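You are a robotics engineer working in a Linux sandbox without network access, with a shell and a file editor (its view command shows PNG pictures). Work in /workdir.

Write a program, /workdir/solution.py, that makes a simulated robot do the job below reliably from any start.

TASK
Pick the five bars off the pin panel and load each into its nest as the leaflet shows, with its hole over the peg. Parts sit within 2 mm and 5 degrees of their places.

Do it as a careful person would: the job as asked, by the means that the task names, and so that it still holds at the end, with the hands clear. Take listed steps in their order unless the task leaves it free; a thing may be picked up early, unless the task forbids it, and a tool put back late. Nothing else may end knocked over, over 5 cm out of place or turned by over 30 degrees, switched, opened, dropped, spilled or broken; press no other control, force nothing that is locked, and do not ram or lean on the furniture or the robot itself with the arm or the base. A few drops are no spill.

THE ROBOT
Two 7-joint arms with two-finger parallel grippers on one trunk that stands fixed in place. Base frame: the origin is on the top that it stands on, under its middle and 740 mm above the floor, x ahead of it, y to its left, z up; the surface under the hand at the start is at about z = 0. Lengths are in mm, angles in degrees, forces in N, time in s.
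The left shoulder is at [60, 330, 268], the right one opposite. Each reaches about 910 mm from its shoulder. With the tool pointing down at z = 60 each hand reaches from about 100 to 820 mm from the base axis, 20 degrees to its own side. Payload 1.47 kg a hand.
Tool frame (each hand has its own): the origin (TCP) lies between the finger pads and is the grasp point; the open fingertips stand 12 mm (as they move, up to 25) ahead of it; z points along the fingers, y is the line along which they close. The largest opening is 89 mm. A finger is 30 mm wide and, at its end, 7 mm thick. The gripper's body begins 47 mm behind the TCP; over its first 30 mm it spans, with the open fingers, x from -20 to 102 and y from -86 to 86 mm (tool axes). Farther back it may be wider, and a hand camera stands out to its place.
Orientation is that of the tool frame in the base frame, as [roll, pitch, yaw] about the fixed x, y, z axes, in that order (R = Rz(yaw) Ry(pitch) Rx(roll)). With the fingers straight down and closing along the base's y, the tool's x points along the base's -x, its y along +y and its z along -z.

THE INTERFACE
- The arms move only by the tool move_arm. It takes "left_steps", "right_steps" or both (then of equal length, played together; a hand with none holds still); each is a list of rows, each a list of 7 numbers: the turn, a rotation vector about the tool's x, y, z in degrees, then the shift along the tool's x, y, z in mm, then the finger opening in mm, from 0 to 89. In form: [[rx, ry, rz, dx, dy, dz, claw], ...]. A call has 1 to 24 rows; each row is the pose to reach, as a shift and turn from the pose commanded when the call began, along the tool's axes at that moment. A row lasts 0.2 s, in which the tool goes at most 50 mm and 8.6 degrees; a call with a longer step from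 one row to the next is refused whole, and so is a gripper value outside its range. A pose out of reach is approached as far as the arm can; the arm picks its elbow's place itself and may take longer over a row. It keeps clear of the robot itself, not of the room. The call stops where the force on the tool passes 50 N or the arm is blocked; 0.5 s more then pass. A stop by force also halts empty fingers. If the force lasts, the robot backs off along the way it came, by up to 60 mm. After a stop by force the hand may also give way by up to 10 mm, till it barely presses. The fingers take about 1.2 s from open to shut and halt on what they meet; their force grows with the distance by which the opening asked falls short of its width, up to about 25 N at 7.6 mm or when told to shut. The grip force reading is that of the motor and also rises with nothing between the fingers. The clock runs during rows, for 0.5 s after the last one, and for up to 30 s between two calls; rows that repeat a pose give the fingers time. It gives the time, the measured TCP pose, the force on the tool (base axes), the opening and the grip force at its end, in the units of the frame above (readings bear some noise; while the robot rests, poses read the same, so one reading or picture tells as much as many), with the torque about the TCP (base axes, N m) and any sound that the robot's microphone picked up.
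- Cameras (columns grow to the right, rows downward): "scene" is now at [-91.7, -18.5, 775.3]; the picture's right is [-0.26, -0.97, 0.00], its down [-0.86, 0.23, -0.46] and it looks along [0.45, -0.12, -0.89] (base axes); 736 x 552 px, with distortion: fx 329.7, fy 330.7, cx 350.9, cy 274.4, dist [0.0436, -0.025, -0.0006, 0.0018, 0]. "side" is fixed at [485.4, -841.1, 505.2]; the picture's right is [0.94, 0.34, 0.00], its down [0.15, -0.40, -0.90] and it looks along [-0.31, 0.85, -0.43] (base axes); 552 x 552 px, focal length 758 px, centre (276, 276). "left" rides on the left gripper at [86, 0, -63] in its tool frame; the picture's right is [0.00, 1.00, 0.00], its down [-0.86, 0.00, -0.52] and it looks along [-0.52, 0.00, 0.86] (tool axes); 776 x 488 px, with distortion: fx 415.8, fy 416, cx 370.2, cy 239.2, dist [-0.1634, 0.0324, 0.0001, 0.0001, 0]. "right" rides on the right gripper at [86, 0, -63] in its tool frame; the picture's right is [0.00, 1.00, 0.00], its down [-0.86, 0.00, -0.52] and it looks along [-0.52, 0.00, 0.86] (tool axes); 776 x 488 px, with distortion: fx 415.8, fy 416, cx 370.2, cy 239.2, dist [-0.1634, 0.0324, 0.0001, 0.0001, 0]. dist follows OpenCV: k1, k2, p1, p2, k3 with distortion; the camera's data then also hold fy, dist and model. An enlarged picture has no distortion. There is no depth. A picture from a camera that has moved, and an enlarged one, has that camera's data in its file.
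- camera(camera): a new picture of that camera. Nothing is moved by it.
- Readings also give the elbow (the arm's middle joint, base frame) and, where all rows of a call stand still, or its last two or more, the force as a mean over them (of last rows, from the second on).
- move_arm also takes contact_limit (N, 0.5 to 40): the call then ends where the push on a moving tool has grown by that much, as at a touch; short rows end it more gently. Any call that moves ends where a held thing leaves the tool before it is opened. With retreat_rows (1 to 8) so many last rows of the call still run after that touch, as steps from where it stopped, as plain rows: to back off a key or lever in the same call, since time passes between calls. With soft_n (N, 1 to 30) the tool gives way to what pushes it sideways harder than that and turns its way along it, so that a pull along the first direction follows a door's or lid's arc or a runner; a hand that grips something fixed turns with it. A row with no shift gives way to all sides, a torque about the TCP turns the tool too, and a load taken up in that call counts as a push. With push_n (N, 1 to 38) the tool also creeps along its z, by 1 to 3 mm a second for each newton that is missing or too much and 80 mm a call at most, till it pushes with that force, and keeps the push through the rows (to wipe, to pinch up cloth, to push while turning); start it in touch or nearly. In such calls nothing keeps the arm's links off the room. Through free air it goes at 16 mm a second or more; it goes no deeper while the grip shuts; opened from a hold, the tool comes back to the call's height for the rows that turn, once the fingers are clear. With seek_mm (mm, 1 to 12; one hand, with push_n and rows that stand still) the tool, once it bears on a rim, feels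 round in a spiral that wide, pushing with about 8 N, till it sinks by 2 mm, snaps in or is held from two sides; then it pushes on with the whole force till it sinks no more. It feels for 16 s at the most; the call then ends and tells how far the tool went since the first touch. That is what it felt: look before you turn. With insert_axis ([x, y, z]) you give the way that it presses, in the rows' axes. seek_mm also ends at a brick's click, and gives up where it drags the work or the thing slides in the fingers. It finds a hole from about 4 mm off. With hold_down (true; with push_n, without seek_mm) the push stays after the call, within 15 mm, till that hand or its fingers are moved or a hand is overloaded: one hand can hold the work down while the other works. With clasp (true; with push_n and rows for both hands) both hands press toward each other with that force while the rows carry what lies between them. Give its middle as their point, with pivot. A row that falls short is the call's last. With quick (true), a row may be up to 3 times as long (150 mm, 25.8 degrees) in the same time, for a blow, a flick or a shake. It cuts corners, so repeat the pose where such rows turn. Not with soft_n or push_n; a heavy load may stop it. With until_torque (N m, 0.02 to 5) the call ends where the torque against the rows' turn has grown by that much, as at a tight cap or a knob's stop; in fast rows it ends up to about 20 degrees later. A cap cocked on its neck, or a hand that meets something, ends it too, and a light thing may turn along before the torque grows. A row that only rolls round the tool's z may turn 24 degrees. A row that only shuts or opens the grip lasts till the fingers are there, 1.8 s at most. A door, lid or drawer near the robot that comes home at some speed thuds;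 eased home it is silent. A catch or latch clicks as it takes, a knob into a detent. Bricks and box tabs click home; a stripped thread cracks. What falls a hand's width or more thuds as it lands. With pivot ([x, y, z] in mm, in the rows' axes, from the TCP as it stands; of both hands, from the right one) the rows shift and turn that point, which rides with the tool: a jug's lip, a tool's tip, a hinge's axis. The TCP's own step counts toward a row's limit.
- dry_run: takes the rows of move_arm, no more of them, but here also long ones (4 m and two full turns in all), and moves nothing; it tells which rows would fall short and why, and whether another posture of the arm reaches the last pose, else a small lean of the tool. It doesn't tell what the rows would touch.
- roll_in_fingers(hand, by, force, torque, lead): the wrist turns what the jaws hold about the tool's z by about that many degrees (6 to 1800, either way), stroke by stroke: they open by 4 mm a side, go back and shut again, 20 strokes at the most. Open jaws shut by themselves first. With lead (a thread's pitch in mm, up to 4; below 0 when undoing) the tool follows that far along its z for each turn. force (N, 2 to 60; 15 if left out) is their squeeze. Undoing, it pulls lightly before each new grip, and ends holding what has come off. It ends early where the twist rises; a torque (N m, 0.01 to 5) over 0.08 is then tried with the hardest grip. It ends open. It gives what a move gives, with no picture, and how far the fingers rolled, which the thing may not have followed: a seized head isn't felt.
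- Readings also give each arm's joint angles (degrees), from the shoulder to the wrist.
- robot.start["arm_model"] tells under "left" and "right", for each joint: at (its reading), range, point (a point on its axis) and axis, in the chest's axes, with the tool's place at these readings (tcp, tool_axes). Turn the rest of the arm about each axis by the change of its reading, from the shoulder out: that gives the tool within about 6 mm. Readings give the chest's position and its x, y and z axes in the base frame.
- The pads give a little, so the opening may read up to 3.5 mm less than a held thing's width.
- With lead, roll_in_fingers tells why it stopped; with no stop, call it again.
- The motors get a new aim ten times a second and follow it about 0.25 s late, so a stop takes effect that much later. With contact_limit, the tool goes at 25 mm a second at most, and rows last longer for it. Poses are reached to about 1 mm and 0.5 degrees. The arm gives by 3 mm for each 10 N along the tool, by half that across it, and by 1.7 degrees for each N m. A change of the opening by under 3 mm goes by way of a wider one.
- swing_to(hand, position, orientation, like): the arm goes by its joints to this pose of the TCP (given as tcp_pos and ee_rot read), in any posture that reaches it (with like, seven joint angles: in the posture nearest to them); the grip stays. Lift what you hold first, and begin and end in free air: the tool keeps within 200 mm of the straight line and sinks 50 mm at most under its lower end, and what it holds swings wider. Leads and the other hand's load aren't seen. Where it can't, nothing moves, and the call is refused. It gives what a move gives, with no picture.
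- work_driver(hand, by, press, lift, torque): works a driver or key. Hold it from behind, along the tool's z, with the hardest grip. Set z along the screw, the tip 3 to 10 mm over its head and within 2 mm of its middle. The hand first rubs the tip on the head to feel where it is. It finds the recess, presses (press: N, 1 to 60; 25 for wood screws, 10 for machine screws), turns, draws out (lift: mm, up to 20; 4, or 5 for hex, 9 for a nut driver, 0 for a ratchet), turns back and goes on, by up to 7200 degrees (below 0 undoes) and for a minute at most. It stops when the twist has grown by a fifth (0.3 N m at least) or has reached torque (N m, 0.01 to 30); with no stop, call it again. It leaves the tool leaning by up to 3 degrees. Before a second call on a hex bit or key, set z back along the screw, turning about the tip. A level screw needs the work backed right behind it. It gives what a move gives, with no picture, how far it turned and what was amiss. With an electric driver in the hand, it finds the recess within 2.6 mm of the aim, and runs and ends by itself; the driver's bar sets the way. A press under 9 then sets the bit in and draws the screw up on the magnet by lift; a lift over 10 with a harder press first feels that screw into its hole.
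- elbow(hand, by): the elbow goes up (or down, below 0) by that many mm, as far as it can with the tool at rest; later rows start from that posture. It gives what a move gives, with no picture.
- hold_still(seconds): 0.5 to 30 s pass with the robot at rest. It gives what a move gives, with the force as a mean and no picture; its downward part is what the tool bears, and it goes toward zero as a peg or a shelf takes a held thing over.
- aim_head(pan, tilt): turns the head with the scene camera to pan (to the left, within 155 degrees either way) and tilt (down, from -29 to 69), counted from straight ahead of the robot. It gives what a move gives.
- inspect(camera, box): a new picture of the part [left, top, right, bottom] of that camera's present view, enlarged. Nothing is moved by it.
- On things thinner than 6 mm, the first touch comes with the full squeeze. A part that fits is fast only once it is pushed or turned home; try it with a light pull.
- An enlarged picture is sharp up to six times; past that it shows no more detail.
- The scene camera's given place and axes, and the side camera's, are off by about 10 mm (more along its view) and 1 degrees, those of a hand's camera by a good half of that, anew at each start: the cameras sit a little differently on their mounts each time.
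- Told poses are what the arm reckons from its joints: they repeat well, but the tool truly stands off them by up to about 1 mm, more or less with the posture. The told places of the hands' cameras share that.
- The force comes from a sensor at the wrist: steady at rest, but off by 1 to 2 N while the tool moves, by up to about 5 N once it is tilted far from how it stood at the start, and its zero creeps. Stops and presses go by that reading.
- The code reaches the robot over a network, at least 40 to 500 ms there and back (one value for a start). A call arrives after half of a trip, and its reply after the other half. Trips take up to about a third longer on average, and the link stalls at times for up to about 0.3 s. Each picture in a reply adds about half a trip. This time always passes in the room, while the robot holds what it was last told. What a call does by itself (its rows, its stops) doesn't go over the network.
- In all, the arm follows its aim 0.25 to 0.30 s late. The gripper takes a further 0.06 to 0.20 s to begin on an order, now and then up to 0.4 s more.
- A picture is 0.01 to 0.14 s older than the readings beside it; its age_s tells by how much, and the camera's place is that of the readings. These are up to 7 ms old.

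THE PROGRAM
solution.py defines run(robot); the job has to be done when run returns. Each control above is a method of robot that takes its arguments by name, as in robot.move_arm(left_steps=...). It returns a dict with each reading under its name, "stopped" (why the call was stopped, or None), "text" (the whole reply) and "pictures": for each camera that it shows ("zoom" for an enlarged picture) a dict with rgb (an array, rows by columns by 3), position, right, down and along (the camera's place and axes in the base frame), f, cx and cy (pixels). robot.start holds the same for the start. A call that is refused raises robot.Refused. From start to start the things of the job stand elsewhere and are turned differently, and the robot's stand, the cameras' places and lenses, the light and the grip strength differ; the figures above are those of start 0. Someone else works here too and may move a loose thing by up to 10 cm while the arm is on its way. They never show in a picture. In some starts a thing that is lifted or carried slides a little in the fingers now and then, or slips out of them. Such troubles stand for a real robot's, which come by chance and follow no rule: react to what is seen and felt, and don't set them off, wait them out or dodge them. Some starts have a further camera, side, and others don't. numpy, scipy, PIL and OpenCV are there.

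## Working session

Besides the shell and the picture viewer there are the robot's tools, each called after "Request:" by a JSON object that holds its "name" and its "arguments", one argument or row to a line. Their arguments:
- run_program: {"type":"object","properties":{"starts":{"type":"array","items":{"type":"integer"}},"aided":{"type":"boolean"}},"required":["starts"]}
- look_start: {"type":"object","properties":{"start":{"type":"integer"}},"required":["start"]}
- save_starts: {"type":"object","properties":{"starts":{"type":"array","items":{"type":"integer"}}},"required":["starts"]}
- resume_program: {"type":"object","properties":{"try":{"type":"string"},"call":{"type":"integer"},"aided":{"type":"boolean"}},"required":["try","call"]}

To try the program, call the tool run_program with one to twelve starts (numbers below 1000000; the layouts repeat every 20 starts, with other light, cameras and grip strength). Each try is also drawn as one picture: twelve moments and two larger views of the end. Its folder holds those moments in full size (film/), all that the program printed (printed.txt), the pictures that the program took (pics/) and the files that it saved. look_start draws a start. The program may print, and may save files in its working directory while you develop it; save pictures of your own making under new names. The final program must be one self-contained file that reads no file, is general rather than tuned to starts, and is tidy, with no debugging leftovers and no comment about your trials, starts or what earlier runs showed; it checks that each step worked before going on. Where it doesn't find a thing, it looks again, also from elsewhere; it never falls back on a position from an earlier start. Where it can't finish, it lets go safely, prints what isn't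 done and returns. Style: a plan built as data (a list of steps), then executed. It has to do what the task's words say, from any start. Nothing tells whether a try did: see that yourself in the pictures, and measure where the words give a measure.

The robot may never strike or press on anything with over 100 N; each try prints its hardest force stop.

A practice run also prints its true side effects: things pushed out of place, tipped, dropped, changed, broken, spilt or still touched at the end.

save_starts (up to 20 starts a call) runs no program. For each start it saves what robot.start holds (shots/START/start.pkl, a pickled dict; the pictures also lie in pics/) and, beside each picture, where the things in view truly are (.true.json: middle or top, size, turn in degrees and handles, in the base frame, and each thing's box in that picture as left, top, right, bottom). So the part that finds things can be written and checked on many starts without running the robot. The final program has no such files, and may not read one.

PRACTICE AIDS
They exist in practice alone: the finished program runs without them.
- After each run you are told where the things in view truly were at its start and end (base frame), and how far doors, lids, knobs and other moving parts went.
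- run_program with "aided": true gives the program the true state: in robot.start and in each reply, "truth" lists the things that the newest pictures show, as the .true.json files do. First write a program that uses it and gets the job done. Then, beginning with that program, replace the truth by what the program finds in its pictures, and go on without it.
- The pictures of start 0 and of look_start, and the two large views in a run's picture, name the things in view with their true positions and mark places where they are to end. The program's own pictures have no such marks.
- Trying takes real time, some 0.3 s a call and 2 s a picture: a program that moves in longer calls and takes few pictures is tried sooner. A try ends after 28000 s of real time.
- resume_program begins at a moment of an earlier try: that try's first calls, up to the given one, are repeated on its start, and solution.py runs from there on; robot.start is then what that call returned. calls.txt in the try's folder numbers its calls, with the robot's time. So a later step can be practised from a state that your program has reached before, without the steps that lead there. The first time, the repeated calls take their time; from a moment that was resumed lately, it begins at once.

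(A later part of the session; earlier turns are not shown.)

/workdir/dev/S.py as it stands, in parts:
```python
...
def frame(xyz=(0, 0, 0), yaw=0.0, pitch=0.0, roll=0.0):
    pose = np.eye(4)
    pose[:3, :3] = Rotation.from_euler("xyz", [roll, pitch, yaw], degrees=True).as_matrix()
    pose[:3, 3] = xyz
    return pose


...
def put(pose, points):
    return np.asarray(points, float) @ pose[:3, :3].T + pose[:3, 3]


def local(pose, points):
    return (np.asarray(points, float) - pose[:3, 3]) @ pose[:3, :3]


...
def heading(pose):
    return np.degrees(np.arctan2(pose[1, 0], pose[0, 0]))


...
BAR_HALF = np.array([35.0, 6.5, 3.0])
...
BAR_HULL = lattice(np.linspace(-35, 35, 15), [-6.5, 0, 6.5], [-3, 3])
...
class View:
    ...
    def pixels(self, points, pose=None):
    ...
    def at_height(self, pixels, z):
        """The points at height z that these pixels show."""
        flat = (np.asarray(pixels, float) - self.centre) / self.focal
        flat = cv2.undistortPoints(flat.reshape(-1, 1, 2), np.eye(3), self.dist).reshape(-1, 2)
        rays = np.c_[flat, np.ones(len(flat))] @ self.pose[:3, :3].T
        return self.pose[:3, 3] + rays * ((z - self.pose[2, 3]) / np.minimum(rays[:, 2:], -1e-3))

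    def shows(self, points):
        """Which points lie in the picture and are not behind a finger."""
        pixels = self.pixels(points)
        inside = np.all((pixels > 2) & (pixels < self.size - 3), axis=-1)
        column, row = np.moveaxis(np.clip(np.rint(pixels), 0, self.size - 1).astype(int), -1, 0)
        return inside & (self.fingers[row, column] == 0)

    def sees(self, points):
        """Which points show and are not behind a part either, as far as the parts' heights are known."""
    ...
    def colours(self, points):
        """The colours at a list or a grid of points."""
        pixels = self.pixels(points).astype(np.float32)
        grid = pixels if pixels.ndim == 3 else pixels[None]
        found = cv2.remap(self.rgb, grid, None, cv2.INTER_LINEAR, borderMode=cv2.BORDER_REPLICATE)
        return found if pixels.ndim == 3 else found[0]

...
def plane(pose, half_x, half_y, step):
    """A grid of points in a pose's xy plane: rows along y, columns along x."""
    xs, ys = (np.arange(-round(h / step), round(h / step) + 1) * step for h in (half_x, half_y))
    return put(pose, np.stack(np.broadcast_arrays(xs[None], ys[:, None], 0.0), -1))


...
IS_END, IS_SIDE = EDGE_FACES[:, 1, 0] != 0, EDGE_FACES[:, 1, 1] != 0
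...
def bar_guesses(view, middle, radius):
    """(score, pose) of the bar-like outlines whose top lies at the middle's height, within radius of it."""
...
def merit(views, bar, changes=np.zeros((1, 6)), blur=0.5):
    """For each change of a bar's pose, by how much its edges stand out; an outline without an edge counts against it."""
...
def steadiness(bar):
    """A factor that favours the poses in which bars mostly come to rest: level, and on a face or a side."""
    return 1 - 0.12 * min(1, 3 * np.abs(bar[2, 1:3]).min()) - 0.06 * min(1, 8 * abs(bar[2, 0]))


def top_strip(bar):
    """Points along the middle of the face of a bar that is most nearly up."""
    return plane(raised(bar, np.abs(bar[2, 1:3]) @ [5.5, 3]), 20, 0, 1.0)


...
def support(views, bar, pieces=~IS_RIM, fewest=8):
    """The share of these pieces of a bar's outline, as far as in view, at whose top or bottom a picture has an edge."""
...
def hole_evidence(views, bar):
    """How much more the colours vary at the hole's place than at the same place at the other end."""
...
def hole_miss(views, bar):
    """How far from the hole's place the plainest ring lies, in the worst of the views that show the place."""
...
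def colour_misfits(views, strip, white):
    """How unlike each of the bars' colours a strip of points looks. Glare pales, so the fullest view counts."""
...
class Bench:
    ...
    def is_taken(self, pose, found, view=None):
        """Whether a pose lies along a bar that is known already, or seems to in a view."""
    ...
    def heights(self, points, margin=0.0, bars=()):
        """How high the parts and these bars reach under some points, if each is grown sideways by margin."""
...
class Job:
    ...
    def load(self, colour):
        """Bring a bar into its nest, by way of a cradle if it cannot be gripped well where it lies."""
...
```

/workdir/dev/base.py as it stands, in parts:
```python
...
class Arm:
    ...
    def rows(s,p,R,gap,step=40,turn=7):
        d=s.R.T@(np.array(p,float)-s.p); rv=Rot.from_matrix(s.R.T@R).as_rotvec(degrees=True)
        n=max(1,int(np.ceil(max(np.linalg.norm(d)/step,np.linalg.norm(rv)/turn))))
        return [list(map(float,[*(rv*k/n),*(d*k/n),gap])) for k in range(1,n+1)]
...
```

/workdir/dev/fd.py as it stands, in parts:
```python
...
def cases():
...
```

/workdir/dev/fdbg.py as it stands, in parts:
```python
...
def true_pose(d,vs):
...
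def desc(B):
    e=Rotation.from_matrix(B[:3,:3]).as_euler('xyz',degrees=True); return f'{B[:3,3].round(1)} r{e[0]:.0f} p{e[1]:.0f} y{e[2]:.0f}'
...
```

```bash
cd /workdir/dev; cat > ffeat.py <<'EOF'
from fdbg import *
import warnings; warnings.simplefilter('ignore')
C={**pickle.load(open('cand0.pkl','rb')),**pickle.load(open('cand1.pkl','rb'))}
def evenness(views,bar):
    s=top_strip(bar)[0]; r=[]
    for v in views:
        m=v.sees(s)
        if m.sum()>12:
            c=np.log(v.colours(s)[m]+8); r.append(np.abs(c[3:]-c[:-3]).max())
    return max(r,default=9)
def novelty(b,views,bar):
    g=plane(frame(bar[:3,3]+(0,0,3),heading(bar)),42,12,1.0); best=-1
    for v in views:
        a=cv2.GaussianBlur(np.log(v.colours(g)+8),(0,0),1.0); ma=v.shows(g)
        for s in b.survey:
            m=ma&s.shows(g)
            if m.mean()>0.6:
                c=cv2.GaussianBlur(np.log(s.colours(g)+8),(0,0),1.0)
                x,y=a[m]-a[m].mean(0),c[m]-c[m].mean(0); best=max(best,(x*y).sum()/np.sqrt((x*x).sum()*(y*y).sum()))
    return best
par=int(sys.argv[1]); rows=[]
for i,(d,b,vs,spot) in enumerate(cases()):
    if i%2!=par: continue
    T=C[i]['T']
    for n,(s,k,g,st,bars) in enumerate(C[i]['leads']+[(0,0,0,[(0,)],[T])]):
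        for B in bars:
            sup=support(vs,B)
            if sup<0.6: continue
            H=put(B,BAR_HULL); sunk=(b.heights(H,-2)-H[:,2]).max(); fl=(H[:,2]-b.heights(H,3,b.bars.values())).min()
            err=np.abs(local(T,H)).max(0)-BAR_HALF
            try: cm=colour_misfits(vs,top_strip(B),b.white)
            except Exception: continue
            rows.append(dict(i=i,n=n if s else -1,score=s,coarse=st[0][0],B=B,err=max(err.max(),np.linalg.norm((B-T)[:3,3])),col=d['colour'],merit=merit(vs,B)[0],sup=sup,side=support(vs,B,IS_SIDE),ends=support(vs,B,~IS_SIDE,2),
               hole=hole_evidence(vs,B),miss=min(hole_miss([v],B) for v in vs),surv=support(b.survey,B),survmax=max(support([v],B,IS_SIDE) for v in b.survey),even=evenness(vs,B),ncc=novelty(b,vs,B),sunk=sunk,fl=fl,cm=cm,steady=steadiness(B)))
pickle.dump(rows,open(f'feat{par}.pkl','wb'))
EOF
(python ffeat.py 0 & python ffeat.py 1; wait)
cat > fview.py <<'EOF'
from fdbg import *
R=pickle.load(open('feat0.pkl','rb'))+pickle.load(open('feat1.pkl','rb')); R.sort(key=lambda r:(r['i'],r['n']))
def show(r): print('%2d %2d %-5s err %5.1f'%(r['i'],r['n'],r['col'],r['err']),' '.join('%s %.2f'%(k,r[k]) for k in 'sup side ends hole miss surv survmax even ncc sunk fl'.split()),'m %.0f'%r['merit'],'cm %.2f'%r['cm'][r['col']],min(r['cm'],key=r['cm'].get),'%.2f'%min(r['cm'].values()))
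if __name__=='__main__':
  print('TRUE')
  for i in range(44):
    c=[r for r in R if r['i']==i and r['err']<2.5]
    if c: show(max(c,key=lambda r:r['merit']*r['steady']*(1 if r['n']>=0 else 0.1)))
  F=[r for r in R if r['err']>12 and r['sup']>0.7 and r['sunk']<4 and r['fl']<4]; print('FALSE',len(F))
  F2=[r for r in F if r['even']<0.45 and min(r['cm'].values())<0.4]; print(len(F2))
  seen=set()
  for r in F2:
    if (r['i'],r['n']) not in seen: seen.add((r['i'],r['n'])); show(r)
EOF
python fview.py
```

```text
TRUE
 0  0 blue  err   0.3 sup 1.00 side 0.99 ends 1.00 hole 0.88 miss 0.35 surv 0.38 survmax 0.67 even 0.09 ncc 0.32 sunk -0.19 fl -3.81 m 54 cm 0.03 blue 0.03
 1  3 black err   0.3 sup 0.99 side 0.99 ends 1.00 hole 2.70 miss 0.00 surv 0.12 survmax 0.14 even 0.10 ncc -0.17 sunk -0.27 fl 0.27 m 58 cm 0.03 black 0.03
 2  2 black err   0.2 sup 0.97 side 0.97 ends 0.98 hole 2.49 miss 0.25 surv 0.15 survmax 0.27 even 0.07 ncc 0.27 sunk 0.37 fl -24.35 m 59 cm 0.07 black 0.07
 3  0 steel err   0.3 sup 0.93 side 0.96 ends 0.93 hole 2.57 miss 0.00 surv 0.29 survmax 0.40 even 0.15 ncc 0.50 sunk 1.71 fl -22.57 m 58 cm 0.09 steel 0.09
 4  0 red   err   0.5 sup 1.00 side 1.00 ends 1.00 hole 2.83 miss 0.00 surv 0.14 survmax 0.20 even 0.09 ncc 0.11 sunk 0.19 fl -0.19 m 65 cm 0.11 red 0.11
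 5  1 red   err   0.8 sup 1.00 side 1.00 ends 0.50 hole 0.57 miss 1.50 surv 0.15 survmax 0.13 even 0.11 ncc 0.07 sunk 0.31 fl -0.31 m 52 cm 0.11 red 0.11
 6  0 brass err   0.3 sup 1.00 side 1.00 ends 1.00 hole 2.34 miss 0.00 surv 0.31 survmax 0.45 even 0.07 ncc 0.31 sunk 1.36 fl -13.31 m 62 cm 0.20 brass 0.20
 7  0 blue  err   1.0 sup 1.00 side 1.00 ends 1.00 hole 2.16 miss 0.00 surv 0.07 survmax 0.07 even 0.05 ncc 0.18 sunk 0.13 fl -0.13 m 67 cm 0.05 blue 0.05
 8  1 blue  err   0.7 sup 0.97 side 0.96 ends 1.00 hole 2.63 miss 0.25 surv 0.52 survmax 0.95 even 0.05 ncc 0.73 sunk -6.51 fl -5.23 m 60 cm 0.32 blue 0.32
 9 -1 brass err   0.0 sup 0.95 side 1.00 ends 0.42 hole -0.15 miss 4.61 surv 0.20 survmax 0.18 even 0.07 ncc 0.68 sunk 16.18 fl -21.05 m 44 cm 0.26 brass 0.26
10  2 steel err   1.9 sup 0.98 side 1.00 ends 0.97 hole 2.69 miss 0.00 surv 0.30 survmax 0.38 even 0.06 ncc 0.35 sunk -0.36 fl -8.11 m 62 cm 0.05 steel 0.05
11  0 red   err   0.7 sup 1.00 side 1.00 ends 1.00 hole 2.79 miss 0.00 surv 0.55 survmax 0.57 even 0.06 ncc 0.86 sunk 0.31 fl -13.28 m 63 cm 0.14 red 0.14
12  1 red   err   0.4 sup 1.00 side 1.00 ends 1.00 hole 2.98 miss 0.00 surv 0.22 survmax 0.31 even 0.04 ncc 0.34 sunk 0.22 fl -13.17 m 61 cm 0.11 red 0.11
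13  0 black err   0.3 sup 0.96 side 0.94 ends 0.82 hole 0.72 miss 5.62 surv 0.25 survmax 0.38 even 0.07 ncc 0.40 sunk 0.64 fl -13.04 m 51 cm 0.18 black 0.18
14  0 black err   2.1 sup 0.96 side 0.98 ends 0.88 hole 2.04 miss 1.25 surv 0.27 survmax 0.42 even 0.10 ncc 0.29 sunk -1.15 fl -1.25 m 55 cm 0.15 black 0.15
15  0 blue  err   0.4 sup 1.00 side 1.00 ends 1.00 hole 2.81 miss 0.00 surv 0.30 survmax 0.33 even 0.07 ncc 0.24 sunk 0.37 fl -0.38 m 66 cm 0.03 blue 0.03
16  0 black err   0.9 sup 0.93 side 0.98 ends 0.90 hole 2.32 miss 0.25 surv 0.29 survmax 0.40 even 0.06 ncc 0.44 sunk 0.59 fl -13.59 m 62 cm 0.15 black 0.15
17 -1 black err   0.0 sup 0.81 side 0.75 ends 1.00 hole 2.11 miss 0.35 surv 0.21 survmax 0.30 even 0.07 ncc 0.31 sunk 0.37 fl -6.37 m 49 cm 0.14 black 0.14
18  0 steel err   1.6 sup 1.00 side 1.00 ends 1.00 hole 2.91 miss 0.25 surv 0.19 survmax 0.26 even 0.08 ncc 0.68 sunk -0.60 fl 0.60 m 76 cm 0.04 steel 0.04
19  0 red   err   0.8 sup 1.00 side 1.00 ends 1.00 hole 2.20 miss 0.25 surv 0.14 survmax 0.24 even 0.08 ncc 0.30 sunk 0.08 fl -0.08 m 59 cm 0.14 red 0.14
20  0 red   err   0.4 sup 1.00 side 1.00 ends 1.00 hole 2.54 miss 0.25 surv 0.22 survmax 0.14 even 0.05 ncc 0.34 sunk -0.02 fl -23.89 m 59 cm 0.12 red 0.12
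21  0 brass err   0.5 sup 1.00 side 1.00 ends 1.00 hole 2.71 miss 0.00 surv 0.18 survmax 0.49 even 0.11 ncc 0.11 sunk 0.75 fl -0.75 m 75 cm 0.12 brass 0.12
22  0 brass err   0.5 sup 1.00 side 1.00 ends 1.00 hole 2.10 miss 0.00 surv 0.28 survmax 0.45 even 0.15 ncc 0.50 sunk -11.50 fl -0.72 m 57 cm 0.12 brass 0.12
23  2 steel err   0.6 sup 1.00 side 1.00 ends 1.00 hole 3.28 miss 0.00 surv 0.29 survmax 0.41 even 0.05 ncc 0.43 sunk 0.66 fl -13.47 m 61 cm 0.20 steel 0.20
24  0 steel err   1.5 sup 1.00 side 1.00 ends 1.00 hole 3.32 miss 0.50 surv 0.27 survmax 0.38 even 0.06 ncc 0.44 sunk 1.77 fl -7.27 m 60 cm 0.16 steel 0.16
25  0 red   err   0.2 sup 1.00 side 1.00 ends 1.00 hole 2.69 miss 0.00 surv 0.24 survmax 0.28 even 0.14 ncc -0.12 sunk 0.30 fl -0.30 m 68 cm 0.11 red 0.11
26  0 red   err   0.3 sup 1.00 side 1.00 ends 1.00 hole 2.55 miss 0.00 surv 0.13 survmax 0.17 even 0.20 ncc -0.18 sunk 0.82 fl -0.82 m 68 cm 0.07 red 0.07
27  0 blue  err   0.4 sup 1.00 side 1.00 ends 1.00 hole 2.52 miss 0.00 surv 0.18 survmax 0.28 even 0.12 ncc 0.13 sunk 0.70 fl -0.70 m 65 cm 0.04 blue 0.04
28  0 blue  err   0.7 sup 1.00 side 1.00 ends 1.00 hole 2.37 miss 0.00 surv 0.11 survmax 0.15 even 0.10 ncc 0.55 sunk 0.00 fl -0.00 m 64 cm 0.08 blue 0.08
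30  0 blue  err   0.3 sup 1.00 side 1.00 ends 1.00 hole 2.25 miss 0.00 surv 0.20 survmax 0.34 even 0.07 ncc 0.31 sunk 0.63 fl -13.26 m 64 cm 0.12 blue 0.12
31  0 blue  err   0.4 sup 1.00 side 1.00 ends 1.00 hole 2.03 miss 0.00 surv 0.11 survmax 0.09 even 0.08 ncc 0.77 sunk 0.46 fl -0.46 m 69 cm 0.02 blue 0.02
32 -1 steel err   0.0 sup 0.91 side 0.96 ends 0.88 hole 3.54 miss 0.25 surv 0.54 survmax 0.53 even 0.07 ncc 0.29 sunk 2.61 fl -5.85 m 61 cm 0.04 steel 0.04
33  0 steel err   0.6 sup 1.00 side 1.00 ends 1.00 hole 1.96 miss 0.25 surv 0.20 survmax 0.52 even 0.06 ncc 0.52 sunk 1.27 fl -27.45 m 59 cm 0.02 steel 0.02
34  0 black err   0.3 sup 0.75 side 0.69 ends 0.81 hole 2.56 miss 0.50 surv 0.16 survmax 0.25 even 0.05 ncc 0.67 sunk -0.06 fl -2.13 m 41 cm 0.04 black 0.04
35  0 red   err   2.0 sup 0.94 side 0.96 ends 0.93 hole 0.72 miss 0.79 surv 0.42 survmax 0.43 even 0.09 ncc -0.12 sunk 6.48 fl -6.48 m 57 cm 0.11 red 0.11
36  0 red   err   0.5 sup 1.00 side 1.00 ends 1.00 hole 2.87 miss 0.00 surv 0.23 survmax 0.32 even 0.05 ncc 0.27 sunk 0.43 fl -0.45 m 65 cm 0.20 red 0.20
37  0 brass err   0.8 sup 0.97 side 1.00 ends 0.94 hole 2.48 miss 0.00 surv 0.56 survmax 0.82 even 0.08 ncc 0.54 sunk 1.19 fl -7.21 m 68 cm 0.16 brass 0.16
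38  1 brass err   0.6 sup 1.00 side 1.00 ends 1.00 hole 2.41 miss 0.00 surv 0.16 survmax 0.14 even 0.09 ncc 0.69 sunk 0.80 fl -13.77 m 63 cm 0.10 brass 0.10
39 -1 brass err   0.0 sup 0.90 side 0.97 ends 0.40 hole 0.95 miss 5.15 surv 0.31 survmax 0.37 even 0.13 ncc 0.39 sunk 0.13 fl -5.83 m 58 cm 0.10 brass 0.10
40  0 black err   0.2 sup 0.97 side 0.96 ends 0.96 hole 2.24 miss 0.25 surv 0.27 survmax 0.30 even 0.09 ncc 0.35 sunk -0.09 fl -0.28 m 61 cm 0.17 black 0.17
41  0 red   err   2.0 sup 1.00 side 1.00 ends 1.00 hole 2.35 miss 0.25 surv 0.19 survmax 0.30 even 0.14 ncc -0.02 sunk 0.36 fl -1.51 m 59 cm 0.09 red 0.09
42  0 blue  err   0.7 sup 1.00 side 1.00 ends 1.00 hole 2.15 miss 0.00 surv 0.21 survmax 0.46 even 0.13 ncc 0.39 sunk 0.20 fl -0.20 m 64 cm 0.09 blue 0.09
43  0 blue  err   0.6 sup 0.97 side 1.00 ends 0.95 hole 2.73 miss 0.35 surv 0.36 survmax 0.93 even 0.12 ncc 0.41 sunk 1.44 fl -1.44 m 58 cm 0.11 blue 0.11
FALSE 225
160
 0  1 blue  err  60.4 sup 0.80 side 0.84 ends 0.39 hole 0.81 miss 5.10 surv 0.61 survmax 1.00 even 0.04 ncc 0.87 sunk 3.27 fl -3.27 m 49 cm 0.94 steel 0.08
 0 13 blue  err  96.0 sup 0.91 side 0.88 ends 1.00 hole 0.20 miss 3.04 surv 0.24 survmax 0.41 even 0.23 ncc 0.92 sunk 3.93 fl -7.13 m 29 cm 0.77 black 0.13
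 1  2 black err 113.6 sup 0.81 side 0.82 ends 0.64 hole 0.80 miss 5.10 surv 0.62 survmax 1.00 even 0.04 ncc 0.97 sunk 1.52 fl -4.46 m 46 cm 0.62 steel 0.07
 1  5 black err  20.5 sup 0.72 side 0.69 ends 0.80 hole 2.34 miss 0.75 surv 0.10 survmax 0.12 even 0.09 ncc 0.24 sunk -2.76 fl 2.76 m 35 cm 0.03 black 0.03
 1 15 black err  98.5 sup 0.73 side 0.83 ends 0.28 hole -0.67 miss 5.59 surv 0.38 survmax 0.54 even 0.10 ncc 0.89 sunk -1.83 fl 1.46 m 15 cm 0.16 black 0.16
 1 16 black err  49.5 sup 0.75 side 0.79 ends 0.77 hole 1.73 miss 3.01 surv 0.31 survmax 0.38 even 0.12 ncc 0.50 sunk -18.99 fl -1.86 m 39 cm 0.09 black 0.09
 1 18 black err  81.2 sup 0.82 side 0.78 ends 0.56 hole -1.39 miss 3.16 surv 0.24 survmax 0.29 even 0.09 ncc 0.42 sunk -20.64 fl -0.15 m 41 cm 0.08 black 0.08
 2  0 black err  94.4 sup 0.74 side 0.78 ends 0.64 hole 0.85 miss 4.53 surv 0.58 survmax 0.86 even 0.04 ncc 0.86 sunk -4.17 fl 3.06 m 52 cm 0.58 steel 0.04
 2  1 black err  96.0 sup 0.88 side 0.92 ends 0.63 hole -0.43 miss 4.74 surv 0.49 survmax 0.68 even 0.03 ncc 0.86 sunk -3.59 fl 2.45 m 52 cm 0.58 steel 0.04
 2  8 black err  15.4 sup 0.86 side 0.96 ends 0.59 hole 2.24 miss 0.00 surv 0.12 survmax 0.13 even 0.26 ncc 0.80 sunk -6.46 fl -6.91 m 39 cm 0.08 black 0.08
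 3  2 steel err  83.9 sup 0.95 side 1.00 ends 0.53 hole 0.22 miss 5.62 surv 0.41 survmax 0.40 even 0.06 ncc 0.81 sunk -2.82 fl -1.18 m 35 cm 0.06 steel 0.06
 3  3 steel err  83.9 sup 0.95 side 1.00 ends 0.53 hole 0.31 miss 5.62 surv 0.42 survmax 0.43 even 0.06 ncc 0.81 sunk -2.74 fl -1.26 m 35 cm 0.06 steel 0.06
 3  4 steel err  82.9 sup 0.89 side 0.97 ends 0.46 hole 0.69 miss 3.58 surv 0.36 survmax 0.32 even 0.14 ncc 0.56 sunk -8.56 fl -13.44 m 42 cm 0.27 steel 0.27
 3  9 steel err  54.3 sup 0.70 side 0.69 ends 0.53 hole 0.75 miss 3.69 surv 0.22 survmax 0.32 even 0.27 ncc 0.66 sunk -4.99 fl 0.99 m 47 cm 0.38 steel 0.38
 3 11 steel err  94.3 sup 0.89 side 0.97 ends 0.58 hole 0.69 miss inf surv 0.36 survmax 0.40 even 0.12 ncc 0.96 sunk -8.74 fl -13.26 m 39 cm 0.34 steel 0.34
 3 12 steel err 106.8 sup 0.76 side 0.83 ends 0.34 hole 0.33 miss 4.07 surv 0.53 survmax 0.73 even 0.10 ncc 0.96 sunk 2.30 fl -2.48 m 45 cm 0.06 steel 0.06
 4  2 red   err  32.4 sup 0.77 side 0.75 ends 0.75 hole 2.58 miss 0.75 surv 0.10 survmax 0.09 even 0.24 ncc 0.06 sunk -0.41 fl 0.41 m 36 cm 0.12 red 0.12
 4  3 red   err  38.7 sup 0.79 side 0.85 ends 0.44 hole -0.10 miss 4.25 surv 0.11 survmax 0.11 even 0.31 ncc 0.29 sunk -3.92 fl 3.92 m 25 cm 0.13 red 0.13
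 4 17 red   err  86.5 sup 0.74 side 0.77 ends 0.55 hole 0.46 miss 3.04 surv 0.43 survmax 0.76 even 0.07 ncc 0.86 sunk -21.61 fl 0.36 m 41 cm 1.09 black 0.08
 5 10 red   err 146.9 sup 0.91 side 0.97 ends 0.67 hole 1.55 miss 4.85 surv 0.46 survmax 0.77 even 0.08 ncc 0.85 sunk -2.41 fl -1.31 m 23 cm 1.14 black 0.10
 5 12 red   err 117.3 sup 0.94 side 0.92 ends 1.00 hole 0.21 miss 4.27 surv 0.20 survmax 0.21 even 0.07 ncc 0.79 sunk 3.95 fl -7.66 m 38 cm 1.13 steel 0.05
 5 14 red   err 141.6 sup 0.79 side 0.78 ends 0.80 hole 2.97 miss 4.43 surv 0.46 survmax 0.58 even 0.20 ncc 0.73 sunk -1.86 fl 1.86 m 22 cm 1.14 black 0.10
 7  2 blue  err  19.8 sup 0.80 side 0.76 ends 0.63 hole 1.52 miss 1.12 surv 0.10 survmax 0.15 even 0.06 ncc 0.11 sunk -0.02 fl 0.02 m 50 cm 0.05 blue 0.05
 7  7 blue  err 130.4 sup 0.82 side 0.98 ends 0.23 hole -0.13 miss 5.26 surv 0.37 survmax 0.67 even 0.06 ncc 0.89 sunk -16.74 fl -2.91 m 36 cm 0.88 steel 0.07
 7 12 blue  err 129.8 sup 0.85 side 1.00 ends 0.31 hole -0.01 miss 2.37 surv 0.28 survmax 0.57 even 0.05 ncc 0.89 sunk -11.50 fl 0.37 m 33 cm 0.88 steel 0.08
 7 15 blue  err 126.9 sup 0.99 side 0.98 ends 1.00 hole -0.73 miss inf surv 0.29 survmax 0.70 even 0.43 ncc 0.81 sunk 3.71 fl -7.09 m 21 cm 0.89 steel 0.12
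 7 18 blue  err 123.6 sup 0.97 side 0.99 ends 0.85 hole -0.29 miss inf surv 0.33 survmax 0.75 even 0.10 ncc 1.00 sunk -20.55 fl 0.25 m 25 cm 0.85 steel 0.27
 8  0 blue  err  22.6 sup 0.74 side 0.79 ends 0.48 hole 1.35 miss 3.00 surv 0.39 survmax 0.71 even 0.05 ncc 0.57 sunk -10.28 fl -1.17 m 42 cm 0.35 blue 0.35
 8  1 blue  err  15.4 sup 0.74 side 0.82 ends 0.58 hole 1.55 miss 3.04 surv 0.37 survmax 0.60 even 0.05 ncc 0.57 sunk -4.99 fl 0.23 m 42 cm 0.34 blue 0.34
 8  2 blue  err  79.6 sup 0.78 side 0.75 ends 0.58 hole 0.20 miss 5.10 surv 0.38 survmax 0.50 even 0.03 ncc 0.90 sunk -1.24 fl 1.24 m 38 cm 0.95 steel 0.10
 8  3 blue  err  79.6 sup 0.78 side 0.75 ends 0.58 hole 0.19 miss 5.10 surv 0.38 survmax 0.50 even 0.03 ncc 0.90 sunk -1.21 fl 1.21 m 38 cm 0.95 steel 0.10
 8 12 blue  err  99.7 sup 0.72 side 0.75 ends 0.59 hole 1.10 miss 5.62 surv 0.69 survmax 0.75 even 0.03 ncc 0.95 sunk -0.97 fl 0.92 m 19 cm 1.00 steel 0.11
 9  0 brass err  95.0 sup 0.91 side 0.99 ends 0.60 hole -0.12 miss 2.93 surv 0.38 survmax 0.75 even 0.04 ncc 0.96 sunk -1.73 fl 1.73 m 35 cm 0.83 black 0.08
 9  5 brass err 148.7 sup 0.93 side 1.00 ends 0.45 hole -0.75 miss 3.25 surv 0.57 survmax 0.75 even 0.07 ncc 0.93 sunk 1.34 fl -5.34 m 13 cm 0.73 steel 0.27
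 9  8 brass err 104.0 sup 0.73 side 0.71 ends 0.47 hole 0.37 miss 5.49 surv 0.47 survmax 0.63 even 0.02 ncc 0.97 sunk -3.18 fl -5.48 m 27 cm 0.66 steel 0.12
10  0 steel err  12.1 sup 0.73 side 0.75 ends 0.57 hole 0.88 miss 1.35 surv 0.39 survmax 0.62 even 0.06 ncc 0.31 sunk -9.98 fl -0.33 m 35 cm 0.04 steel 0.04
10  1 steel err  12.2 sup 0.73 side 0.74 ends 0.59 hole 0.87 miss 1.35 surv 0.38 survmax 0.63 even 0.06 ncc 0.31 sunk -9.85 fl -0.37 m 35 cm 0.04 steel 0.04
10 12 steel err  96.7 sup 1.00 side 1.00 ends 0.00 hole 0.09 miss 5.71 surv 0.63 survmax 0.71 even 0.23 ncc 0.98 sunk -20.42 fl -8.56 m 16 cm 0.91 black 0.37
11 10 red   err 105.1 sup 0.77 side 0.80 ends 0.45 hole 0.32 miss 4.51 surv 0.52 survmax 1.00 even 0.08 ncc 0.87 sunk -21.56 fl -6.28 m 38 cm 1.16 black 0.06
12  1 red   err  13.7 sup 0.84 side 0.91 ends 0.46 hole 1.16 miss 3.75 surv 0.32 survmax 0.49 even 0.05 ncc 0.49 sunk -4.74 fl -6.37 m 37 cm 0.12 red 0.12
12  4 red   err  58.6 sup 1.00 side 1.00 ends 0.00 hole 0.45 miss 4.24 surv 0.49 survmax 0.66 even 0.04 ncc 0.90 sunk 3.79 fl -5.01 m 18 cm 1.14 steel 0.03
12 11 red   err 128.2 sup 0.75 side 0.76 ends 0.50 hole 0.25 miss 5.20 surv 0.51 survmax 1.00 even 0.07 ncc 0.87 sunk -21.38 fl -6.46 m 36 cm 1.15 black 0.08
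14  3 black err 118.5 sup 0.96 side 0.94 ends 1.00 hole 1.70 miss inf surv 0.42 survmax 0.85 even 0.05 ncc 0.90 sunk -3.02 fl -0.34 m 17 cm 0.47 steel 0.09
14  6 black err  96.5 sup 1.00 side 1.00 ends 0.00 hole -0.00 miss inf surv 0.45 survmax 0.66 even 0.04 ncc 0.78 sunk 1.55 fl -2.61 m 5 cm 0.59 steel 0.04
14  8 black err  92.5 sup 1.00 side 1.00 ends 1.00 hole -0.46 miss inf surv 0.37 survmax 0.75 even 0.12 ncc 0.91 sunk -8.69 fl 2.97 m 15 cm 0.44 steel 0.11
14 10 black err  81.7 sup 1.00 side 1.00 ends 1.00 hole 0.43 miss inf surv 0.44 survmax 0.75 even 0.04 ncc 0.77 sunk 3.40 fl -4.61 m 17 cm 0.53 steel 0.03
14 13 black err  90.5 sup 1.00 side 1.00 ends 1.00 hole 0.05 miss inf surv 0.44 survmax 0.75 even 0.28 ncc 0.87 sunk -14.70 fl -8.18 m 12 cm 0.33 black 0.33
14 17 black err  93.7 sup 1.00 side 1.00 ends 1.00 hole 0.51 miss inf surv 0.37 survmax 0.75 even 0.11 ncc 0.92 sunk -3.72 fl -2.16 m 15 cm 0.43 steel 0.13
15 15 blue  err  83.5 sup 0.86 side 1.00 ends 0.55 hole -0.07 miss 3.75 surv 0.29 survmax 0.58 even 0.09 ncc 0.59 sunk -5.13 fl 1.13 m 32 cm 0.87 steel 0.08
15 16 blue  err  83.2 sup 0.93 side 1.00 ends 0.55 hole 0.08 miss 0.00 surv 0.32 survmax 0.38 even 0.08 ncc 0.63 sunk -4.13 fl -13.37 m 30 cm 0.86 steel 0.10
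16  2 black err 105.3 sup 0.75 side 0.84 ends 0.42 hole 0.62 miss 5.39 surv 0.40 survmax 0.60 even 0.04 ncc 0.93 sunk -1.44 fl 1.32 m 44 cm 0.60 steel 0.05
16  4 black err 105.4 sup 0.76 side 0.85 ends 0.43 hole 0.62 miss 5.39 surv 0.41 survmax 0.60 even 0.04 ncc 0.93 sunk -1.34 fl 1.21 m 44 cm 0.60 steel 0.05
17  2 black err  97.0 sup 0.77 side 0.87 ends 0.44 hole 0.53 miss 5.39 surv 0.44 survmax 0.61 even 0.06 ncc 0.95 sunk -1.16 fl 0.97 m 42 cm 0.56 steel 0.03
17 14 black err  61.0 sup 0.72 side 0.68 ends 0.70 hole 0.67 miss 1.95 surv 0.35 survmax 0.45 even 0.12 ncc 0.87 sunk -26.00 fl 2.18 m 23 cm 0.31 black 0.31
19  2 red   err  30.8 sup 0.95 side 0.99 ends 0.85 hole 2.19 miss 3.40 surv 0.19 survmax 0.17 even 0.35 ncc 0.10 sunk -21.92 fl -1.95 m 38 cm 0.09 red 0.09
19  5 red   err 101.8 sup 0.71 side 0.86 ends 0.40 hole 1.14 miss 4.61 surv 0.44 survmax 0.61 even 0.03 ncc -0.21 sunk -11.29 fl 2.63 m 29 cm 1.17 steel 0.07
19  6 red   err 107.2 sup 0.71 side 0.82 ends 0.49 hole 0.92 miss 3.09 surv 0.44 survmax 0.49 even 0.03 ncc -0.26 sunk -9.59 fl 1.63 m 29 cm 1.17 steel 0.07
19  8 red   err 137.4 sup 0.76 side 0.81 ends 0.52 hole 0.17 miss 5.15 surv 0.19 survmax 0.20 even 0.03 ncc -0.19 sunk -6.19 fl -1.82 m 37 cm 1.17 steel 0.08
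19 10 red   err 137.1 sup 0.86 side 0.96 ends 0.59 hole 0.59 miss 3.09 surv 0.23 survmax 0.26 even 0.03 ncc -0.20 sunk -6.04 fl -2.62 m 39 cm 1.17 steel 0.08
19 16 red   err 139.2 sup 0.84 side 0.96 ends 0.58 hole 0.46 miss 4.07 surv 0.20 survmax 0.21 even 0.03 ncc -0.20 sunk -3.03 fl -0.82 m 39 cm 1.17 steel 0.08
20  2 red   err  42.7 sup 0.77 side 0.90 ends 0.35 hole 1.99 miss 4.42 surv 0.22 survmax 0.27 even 0.43 ncc 0.23 sunk -3.01 fl 3.01 m 35 cm 0.11 red 0.11
20  4 red   err 158.4 sup 0.72 side 0.79 ends 0.49 hole 0.23 miss 5.41 surv 0.19 survmax 0.23 even 0.04 ncc -0.24 sunk -6.76 fl -0.85 m 32 cm 1.17 steel 0.08
20  7 red   err 157.8 sup 0.75 side 0.80 ends 0.53 hole 0.24 miss 5.62 surv 0.18 survmax 0.19 even 0.04 ncc -0.25 sunk -7.54 fl 1.19 m 33 cm 1.17 steel 0.08
20  8 red   err  71.9 sup 0.81 side 0.76 ends 0.99 hole 0.22 miss 4.51 surv 0.18 survmax 0.24 even 0.07 ncc -0.63 sunk -3.42 fl 3.42 m 18 cm 1.14 black 0.17
20  9 red   err 140.6 sup 0.70 side 0.88 ends 0.44 hole 0.57 miss 3.25 surv 0.35 survmax 0.49 even 0.03 ncc -0.27 sunk -9.01 fl 2.05 m 26 cm 1.17 steel 0.07
20 11 red   err 144.8 sup 0.71 side 0.88 ends 0.43 hole 0.87 miss 3.47 surv 0.40 survmax 0.55 even 0.03 ncc -0.32 sunk -0.84 fl -1.90 m 30 cm 1.17 steel 0.07
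21  7 brass err  68.6 sup 0.95 side 0.95 ends 0.00 hole -0.08 miss inf surv 0.47 survmax 0.75 even 0.21 ncc 0.94 sunk -16.64 fl -6.12 m 22 cm 1.00 black 0.27
21 16 brass err  78.4 sup 0.70 side 0.65 ends 1.00 hole 0.20 miss inf surv 0.43 survmax 0.51 even 0.43 ncc 0.95 sunk -7.43 fl -1.72 m 18 cm 0.70 steel 0.07
23  2 steel err  46.1 sup 0.75 side 0.74 ends 0.89 hole 1.56 miss 0.25 surv 0.33 survmax 0.36 even 0.24 ncc 0.34 sunk -2.64 fl -1.77 m 51 cm 0.20 steel 0.20
23  5 steel err  41.2 sup 0.82 side 0.83 ends 0.48 hole 0.64 miss 4.78 surv 0.38 survmax 0.66 even 0.07 ncc 0.76 sunk -1.75 fl -1.25 m 42 cm 0.07 steel 0.07
23  7 steel err  41.1 sup 0.81 side 0.83 ends 0.47 hole 0.63 miss 4.78 surv 0.36 survmax 0.66 even 0.07 ncc 0.77 sunk -1.79 fl -0.72 m 42 cm 0.07 steel 0.07
23 11 steel err 152.8 sup 0.76 side 0.82 ends 0.41 hole -0.03 miss 5.00 surv 0.69 survmax 0.65 even 0.09 ncc 0.78 sunk -1.39 fl -1.28 m 36 cm 0.03 steel 0.03
23 13 steel err 142.2 sup 0.82 side 0.83 ends 0.66 hole 0.46 miss 3.35 surv 0.43 survmax 0.61 even 0.30 ncc 0.40 sunk -5.55 fl -2.64 m 49 cm 0.31 steel 0.31
24  1 steel err  79.5 sup 0.77 side 0.75 ends 0.63 hole 1.39 miss 2.93 surv 0.55 survmax 1.00 even 0.20 ncc 0.93 sunk -0.51 fl -0.44 m 44 cm 0.08 steel 0.08
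24  9 steel err  56.9 sup 0.89 side 0.98 ends 0.52 hole 0.06 miss 5.83 surv 0.39 survmax 0.55 even 0.27 ncc 0.92 sunk -21.02 fl -0.89 m 41 cm 0.85 black 0.29
25  2 red   err  30.8 sup 0.74 side 0.69 ends 0.88 hole 2.28 miss 0.79 surv 0.08 survmax 0.07 even 0.28 ncc -0.03 sunk 3.67 fl -3.67 m 34 cm 0.10 red 0.10
25  3 red   err  35.0 sup 0.71 side 0.74 ends 0.45 hole 1.94 miss 3.91 surv 0.15 survmax 0.10 even 0.25 ncc -0.00 sunk -1.26 fl 1.26 m 36 cm 0.11 red 0.11
26  7 red   err  77.6 sup 0.71 side 0.73 ends 0.60 hole -0.86 miss 3.40 surv 0.31 survmax 0.45 even 0.17 ncc 0.43 sunk 2.99 fl -8.99 m 39 cm 1.08 black 0.08
26 12 red   err 137.5 sup 0.82 side 0.85 ends 0.68 hole 2.27 miss 0.56 surv 0.23 survmax 0.30 even 0.08 ncc 0.07 sunk -5.01 fl -0.99 m 61 cm 1.16 steel 0.12
26 13 red   err 122.2 sup 0.78 side 0.77 ends 0.73 hole 0.22 miss 3.47 surv 0.52 survmax 0.68 even 0.20 ncc 0.68 sunk -2.00 fl -1.87 m 36 cm 1.04 black 0.28
27  4 blue  err  40.0 sup 0.72 side 0.69 ends 0.59 hole 1.15 miss 3.91 surv 0.16 survmax 0.14 even 0.14 ncc 0.28 sunk -3.62 fl 3.62 m 34 cm 0.06 blue 0.06
27  5 blue  err  33.6 sup 0.72 side 0.76 ends 0.39 hole 0.90 miss 4.12 surv 0.31 survmax 0.27 even 0.23 ncc 0.71 sunk -6.08 fl 0.50 m 27 cm 0.05 blue 0.05
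28  2 blue  err  41.2 sup 0.70 side 0.72 ends 0.71 hole 2.09 miss 1.27 surv 0.18 survmax 0.17 even 0.31 ncc 0.56 sunk 3.64 fl -3.64 m 36 cm 0.12 blue 0.12
28  4 blue  err  39.1 sup 0.73 side 0.74 ends 0.45 hole 0.22 miss 5.15 surv 0.23 survmax 0.07 even 0.32 ncc 0.66 sunk 3.44 fl -3.44 m 38 cm 0.09 blue 0.09
28 19 blue  err  96.6 sup 0.81 side 0.80 ends 0.90 hole 1.47 miss 2.46 surv 0.29 survmax 0.35 even 0.25 ncc 0.71 sunk 3.13 fl -5.79 m 44 cm 0.85 black 0.09
29  0 black err  30.0 sup 1.00 side 1.00 ends 1.00 hole 1.20 miss 0.25 surv 0.33 survmax 0.44 even 0.10 ncc 0.29 sunk 0.36 fl -6.36 m 54 cm 0.12 black 0.12
29  1 black err 144.1 sup 0.76 side 0.81 ends 0.45 hole 0.11 miss 4.56 surv 0.56 survmax 1.00 even 0.05 ncc 0.95 sunk -2.37 fl 1.67 m 50 cm 0.55 steel 0.02
29  8 black err 206.6 sup 0.72 side 0.71 ends 0.67 hole -0.99 miss 3.25 surv 0.26 survmax 0.41 even 0.28 ncc 0.74 sunk -1.83 fl 1.79 m 30 cm 0.32 black 0.32
29 13 black err 190.3 sup 0.85 side 0.88 ends 0.32 hole -1.06 miss 5.83 surv 0.41 survmax 0.54 even 0.18 ncc 0.30 sunk -4.81 fl -9.83 m 26 cm 0.30 black 0.30
30  2 blue  err 107.2 sup 0.88 side 0.90 ends 0.44 hole -0.55 miss 4.93 surv 0.72 survmax 1.00 even 0.06 ncc 0.96 sunk 2.89 fl -2.89 m 48 cm 0.87 steel 0.09
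31  3 blue  err  41.3 sup 0.71 side 0.70 ends 0.57 hole 1.57 miss 4.42 surv 0.08 survmax 0.07 even 0.30 ncc 0.77 sunk -0.97 fl 0.97 m 34 cm 0.09 blue 0.09
32  1 steel err  25.2 sup 0.78 side 0.80 ends 0.61 hole 1.05 miss 5.01 surv 0.42 survmax 0.62 even 0.24 ncc 0.72 sunk -4.83 fl 0.88 m 33 cm 0.83 brass 0.25
32  9 steel err  24.2 sup 0.77 side 0.81 ends 0.68 hole -0.19 miss 5.01 surv 0.28 survmax 0.49 even 0.20 ncc 0.77 sunk -5.24 fl 1.37 m 37 cm 0.81 brass 0.20
33  7 steel err  36.2 sup 0.85 side 0.87 ends 0.51 hole 0.60 miss 5.59 surv 0.61 survmax 0.86 even 0.03 ncc 0.86 sunk 2.92 fl -2.92 m 50 cm 0.05 steel 0.05
33 12 steel err 124.0 sup 0.96 side 0.95 ends 0.69 hole 0.36 miss 5.41 surv 0.32 survmax 0.38 even 0.29 ncc 0.61 sunk 2.03 fl -10.03 m 37 cm 0.54 black 0.04
34  2 black err  65.0 sup 0.82 side 0.81 ends 0.72 hole 0.93 miss 2.93 surv 0.28 survmax 0.41 even 0.03 ncc 0.77 sunk -6.24 fl 3.74 m 41 cm 0.55 steel 0.03
34  3 black err  59.5 sup 0.81 side 0.82 ends 0.53 hole 0.34 miss 5.06 surv 0.51 survmax 0.95 even 0.02 ncc 0.91 sunk 0.27 fl -0.48 m 41 cm 0.56 steel 0.03
34  9 black err  18.1 sup 0.74 side 0.72 ends 0.67 hole 1.72 miss 3.01 surv 0.34 survmax 0.48 even 0.09 ncc 0.95 sunk -8.72 fl -15.28 m 32 cm 0.03 black 0.03
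35  0 red   err  20.5 sup 0.88 side 0.88 ends 0.66 hole 0.81 miss 2.61 surv 0.34 survmax 0.41 even 0.07 ncc -0.23 sunk 1.04 fl -4.13 m 46 cm 0.09 red 0.09
35  6 red   err  37.6 sup 0.74 side 0.81 ends 0.39 hole 0.86 miss 4.30 surv 0.44 survmax 0.42 even 0.08 ncc 0.42 sunk 4.00 fl -8.00 m 39 cm 1.14 steel 0.10
36  0 red   err  27.9 sup 0.81 side 0.84 ends 0.64 hole 2.04 miss 3.61 surv 0.21 survmax 0.31 even 0.32 ncc 0.03 sunk -7.89 fl -5.85 m 39 cm 0.19 red 0.19
36 11 red   err  98.3 sup 0.86 side 1.00 ends 0.24 hole 0.12 miss 4.67 surv 0.39 survmax 0.63 even 0.05 ncc 0.02 sunk 2.02 fl -6.02 m 28 cm 1.16 steel 0.10
36 13 red   err 115.2 sup 0.73 side 0.73 ends 0.77 hole 0.64 miss inf surv 0.51 survmax 0.61 even 0.45 ncc 0.63 sunk 1.24 fl -21.03 m 18 cm 1.14 steel 0.10
38  1 brass err  31.6 sup 0.76 side 0.85 ends 0.45 hole 2.11 miss 4.07 surv 0.21 survmax 0.36 even 0.19 ncc 0.59 sunk -2.39 fl -2.16 m 56 cm 0.11 brass 0.11
41  2 red   err  66.9 sup 0.74 side 0.70 ends 0.55 hole 0.59 miss 4.50 surv 0.34 survmax 0.50 even 0.04 ncc -0.07 sunk -4.06 fl 2.16 m 43 cm 1.20 steel 0.06
41  9 red   err  43.8 sup 0.91 side 0.96 ends 0.39 hole 0.23 miss 2.50 surv 0.34 survmax 0.38 even 0.07 ncc 0.48 sunk -8.06 fl 0.29 m 52 cm 1.17 steel 0.06
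41 10 red   err  43.9 sup 0.89 side 0.95 ends 0.38 hole 0.23 miss 2.55 surv 0.36 survmax 0.36 even 0.06 ncc 0.45 sunk -8.03 fl 0.15 m 51 cm 1.17 steel 0.06
42  1 blue  err  20.9 sup 0.85 side 0.85 ends 0.42 hole 0.77 miss 3.25 surv 0.22 survmax 0.46 even 0.11 ncc 0.26 sunk 0.31 fl -0.31 m 49 cm 0.09 blue 0.09
42 11 blue  err 127.6 sup 0.73 side 0.75 ends 0.42 hole 0.06 miss 4.07 surv 0.48 survmax 0.78 even 0.07 ncc 0.97 sunk -0.99 fl -2.93 m 31 cm 0.88 steel 0.07
42 15 blue  err 128.1 sup 0.72 side 0.76 ends 0.39 hole -0.01 miss 1.60 surv 0.35 survmax 0.50 even 0.11 ncc 0.92 sunk 1.44 fl -5.27 m 29 cm 0.88 steel 0.07
42 16 blue  err 133.8 sup 0.83 side 0.90 ends 0.41 hole 0.11 miss 3.75 surv 0.38 survmax 0.51 even 0.10 ncc 0.78 sunk -14.42 fl -0.36 m 47 cm 0.89 steel 0.06
43  8 blue  err  30.4 sup 0.81 side 0.82 ends 0.89 hole 2.12 miss 2.30 surv 0.45 survmax 0.75 even 0.12 ncc 0.99 sunk -12.74 fl -11.12 m 34 cm 0.84 black 0.10
43 10 blue  err  30.9 sup 0.89 side 0.94 ends 0.72 hole 1.76 miss 2.57 surv 0.43 survmax 0.75 even 0.13 ncc 0.99 sunk -18.97 fl -4.63 m 30 cm 0.85 black 0.12
43 17 blue  err  16.9 sup 0.74 side 0.90 ends 0.31 hole 0.59 miss 3.16 surv 0.33 survmax 0.56 even 0.11 ncc 0.89 sunk -4.15 fl -19.93 m 22 cm 0.83 black 0.06
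```

```bash
cd /workdir/dev; cat > t41.py <<'EOF'
from fdbg import *
import warnings; warnings.simplefilter('ignore')
for i,(d,b,vs,spot) in enumerate(cases()):
    if i not in (39,5,29): continue
    T=true_pose(d,vs); print(i,desc(T),spot,np.linalg.norm((T[:3,3]-spot)[:2]))
    gs=sorted([(s,k,g) for k,top in product((0,1),(10,36)) for s,g in bar_guesses(vs[k],(*spot[:2],top),125)],key=lambda g:-g[0])
    for r,(s,k,g) in enumerate(gs):
        v=vs[k]; off=local(frame(T[:3,3],heading(T)),v.at_height(v.pixels(put(g,[[-30,0,3],[30,0,3]])),T[2,3]+3))
        if np.all(np.abs(off[:,1])<8) and np.all(np.abs(off[:,0])<55): print('  ',r,round(s,2),k,desc(g),off[:,:2].ravel(),b.is_taken(g,[],v))
    print([round(g[0],1) for g in gs[:30]])
    print({c:xyy(B) for c,B in b.bars.items()})
EOF
python t41.py
```

```text
5 [340.  -18.    6.6] r89 p0 y-162 [338.98 -22.07   0.  ] 4.152488893454531
   5 4.2 0 [339.  -19.5   7. ] r0 p0 y16 [ 31.55   0.02 -28.5    2.3 ] False
   7 3.87 1 [342.9 -16.9   7. ] r0 p0 y16 [ 27.02  -1.39 -33.02   0.89] False
   21 3.42 0 [344.2  -7.8  33. ] r0 p0 y20 [ 33.29   2.45 -34.39   0.3 ] False
   62 3.03 1 [349.4 -16.9  33. ] r0 p0 y20 [ 30.73   1.08 -36.48  -1.06] False
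[np.float32(5.5), np.float32(5.4), np.float32(4.4), np.float32(4.4), np.float32(4.3), np.float32(4.2), np.float32(4.0), np.float32(3.9), np.float32(3.8), np.float32(3.7), np.float32(3.7), np.float32(3.7), np.float32(3.6), np.float32(3.6), np.float32(3.5), np.float32(3.5), np.float32(3.5), np.float32(3.5), np.float32(3.5), np.float32(3.4), np.float32(3.4), np.float32(3.4), np.float32(3.4), np.float32(3.3), np.float32(3.3), np.float32(3.3), np.float32(3.3), np.float32(3.3), np.float32(3.3), np.float32(3.3)]
{'brass': [209.0, 98.0, 177.0], 'black': [310.0, -45.0, 180.0], 'blue': [210.0, -184.0, 180.0], 'steel': [195.0, -349.0, 46.0]}
29 [208.7  23.   34.8] r84 p-4 y-86 [212.05 -58.14   0.  ] 81.2348528726995
[np.float32(6.7), np.float32(6.6), np.float32(6.3), np.float32(6.1), np.float32(5.9), np.float32(5.8), np.float32(5.8), np.float32(5.7), np.float32(5.6), np.float32(5.5), np.float32(5.4), np.float32(5.4), np.float32(5.4), np.float32(5.2), np.float32(5.2), np.float32(4.9), np.float32(4.9), np.float32(4.8), np.float32(4.6), np.float32(4.5), np.float32(4.4), np.float32(4.3), np.float32(4.2), np.float32(4.2), np.float32(4.2), np.float32(4.1), np.float32(4.1), np.float32(4.0), np.float32(3.9), np.float32(3.9)]
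{'brass': [208.0, -155.0, 0.0], 'blue': [325.0, 195.0, 0.0], 'steel': [321.0, -46.0, 0.0], 'red': [325.0, 196.0, 0.0]}
39 [ 195.5 -120.3   30.6] r89 p-0 y175 [ 200.06 -124.24    0.  ] 6.047763897741432
   15 4.62 1 [ 180.6 -121.6    7. ] r0 p0 y176 [-20.46   0.07  33.77   0.97] False
   48 3.64 0 [ 200.1 -126.8    7. ] r0 p0 y176 [-32.69  -5.5   21.18  -4.61] False
   53 3.61 1 [ 163.7 -120.3    7. ] r0 p0 y176 [-5.14  0.22 49.09  1.11] False
   70 3.34 0 [ 193.6 -113.8   33. ] r0 p0 y176 [-27.71  -5.59  32.99  -4.59] False
   76 3.28 1 [ 193.6 -120.3   33. ] r0 p0 y176 [-27.62  -0.06  33.04   0.94] False
   78 3.26 0 [ 198.8 -121.6   33. ] r0 p0 y176 [-33.64   1.82  27.07   2.82] False
   90 3.2 0 [ 181.9 -133.3    7. ] r0 p0 y176 [-16.91   1.72  36.96   2.61] False
   99 3.13 0 [ 200.1 -134.6    7. ] r0 p0 y176 [-33.3    1.47  20.58   2.36] False
   104 3.1 1 [ 200.1 -122.9    7. ] r0 p0 y176 [-38.12  -0.28  16.11   0.62] False
   144 2.73 1 [ 181.9 -119.    33. ] r0 p0 y176 [-15.72  -0.35  44.94   0.65] False
   152 2.68 0 [ 184.5 -125.5    7. ] r0 p0 y176 [-18.64  -5.46  35.24  -4.57] False
   160 2.61 0 [ 166.3 -132.     7. ] r0 p0 y0 [50.92  4.53 -2.76 -0.11] False
   177 2.45 0 [ 218.3 -135.9    7. ] r0 p0 y176 [-49.68   1.23   4.19   2.12] False
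   195 2.23 0 [ 215.7 -122.9   33. ] r0 p0 y176 [-50.79   1.65   9.92   2.65] False
[np.float32(8.4), np.float32(8.0), np.float32(6.6), np.float32(6.5), np.float32(6.2), np.float32(6.1), np.float32(6.0), np.float32(6.0), np.float32(6.0), np.float32(5.9), np.float32(5.9), np.float32(5.9), np.float32(5.7), np.float32(5.6), np.float32(5.5), np.float32(4.6), np.float32(4.3), np.float32(4.1), np.float32(4.1), np.float32(4.1), np.float32(4.1), np.float32(4.0), np.float32(4.0), np.float32(4.0), np.float32(3.9), np.float32(3.9), np.float32(3.9), np.float32(3.8), np.float32(3.8), np.float32(3.8)]
{'black': [113.0, -35.0, 45.0], 'blue': [267.0, -190.0, 46.0], 'steel': [161.0, -101.0, -131.0], 'red': [240.0, -163.0, -135.0]}
```

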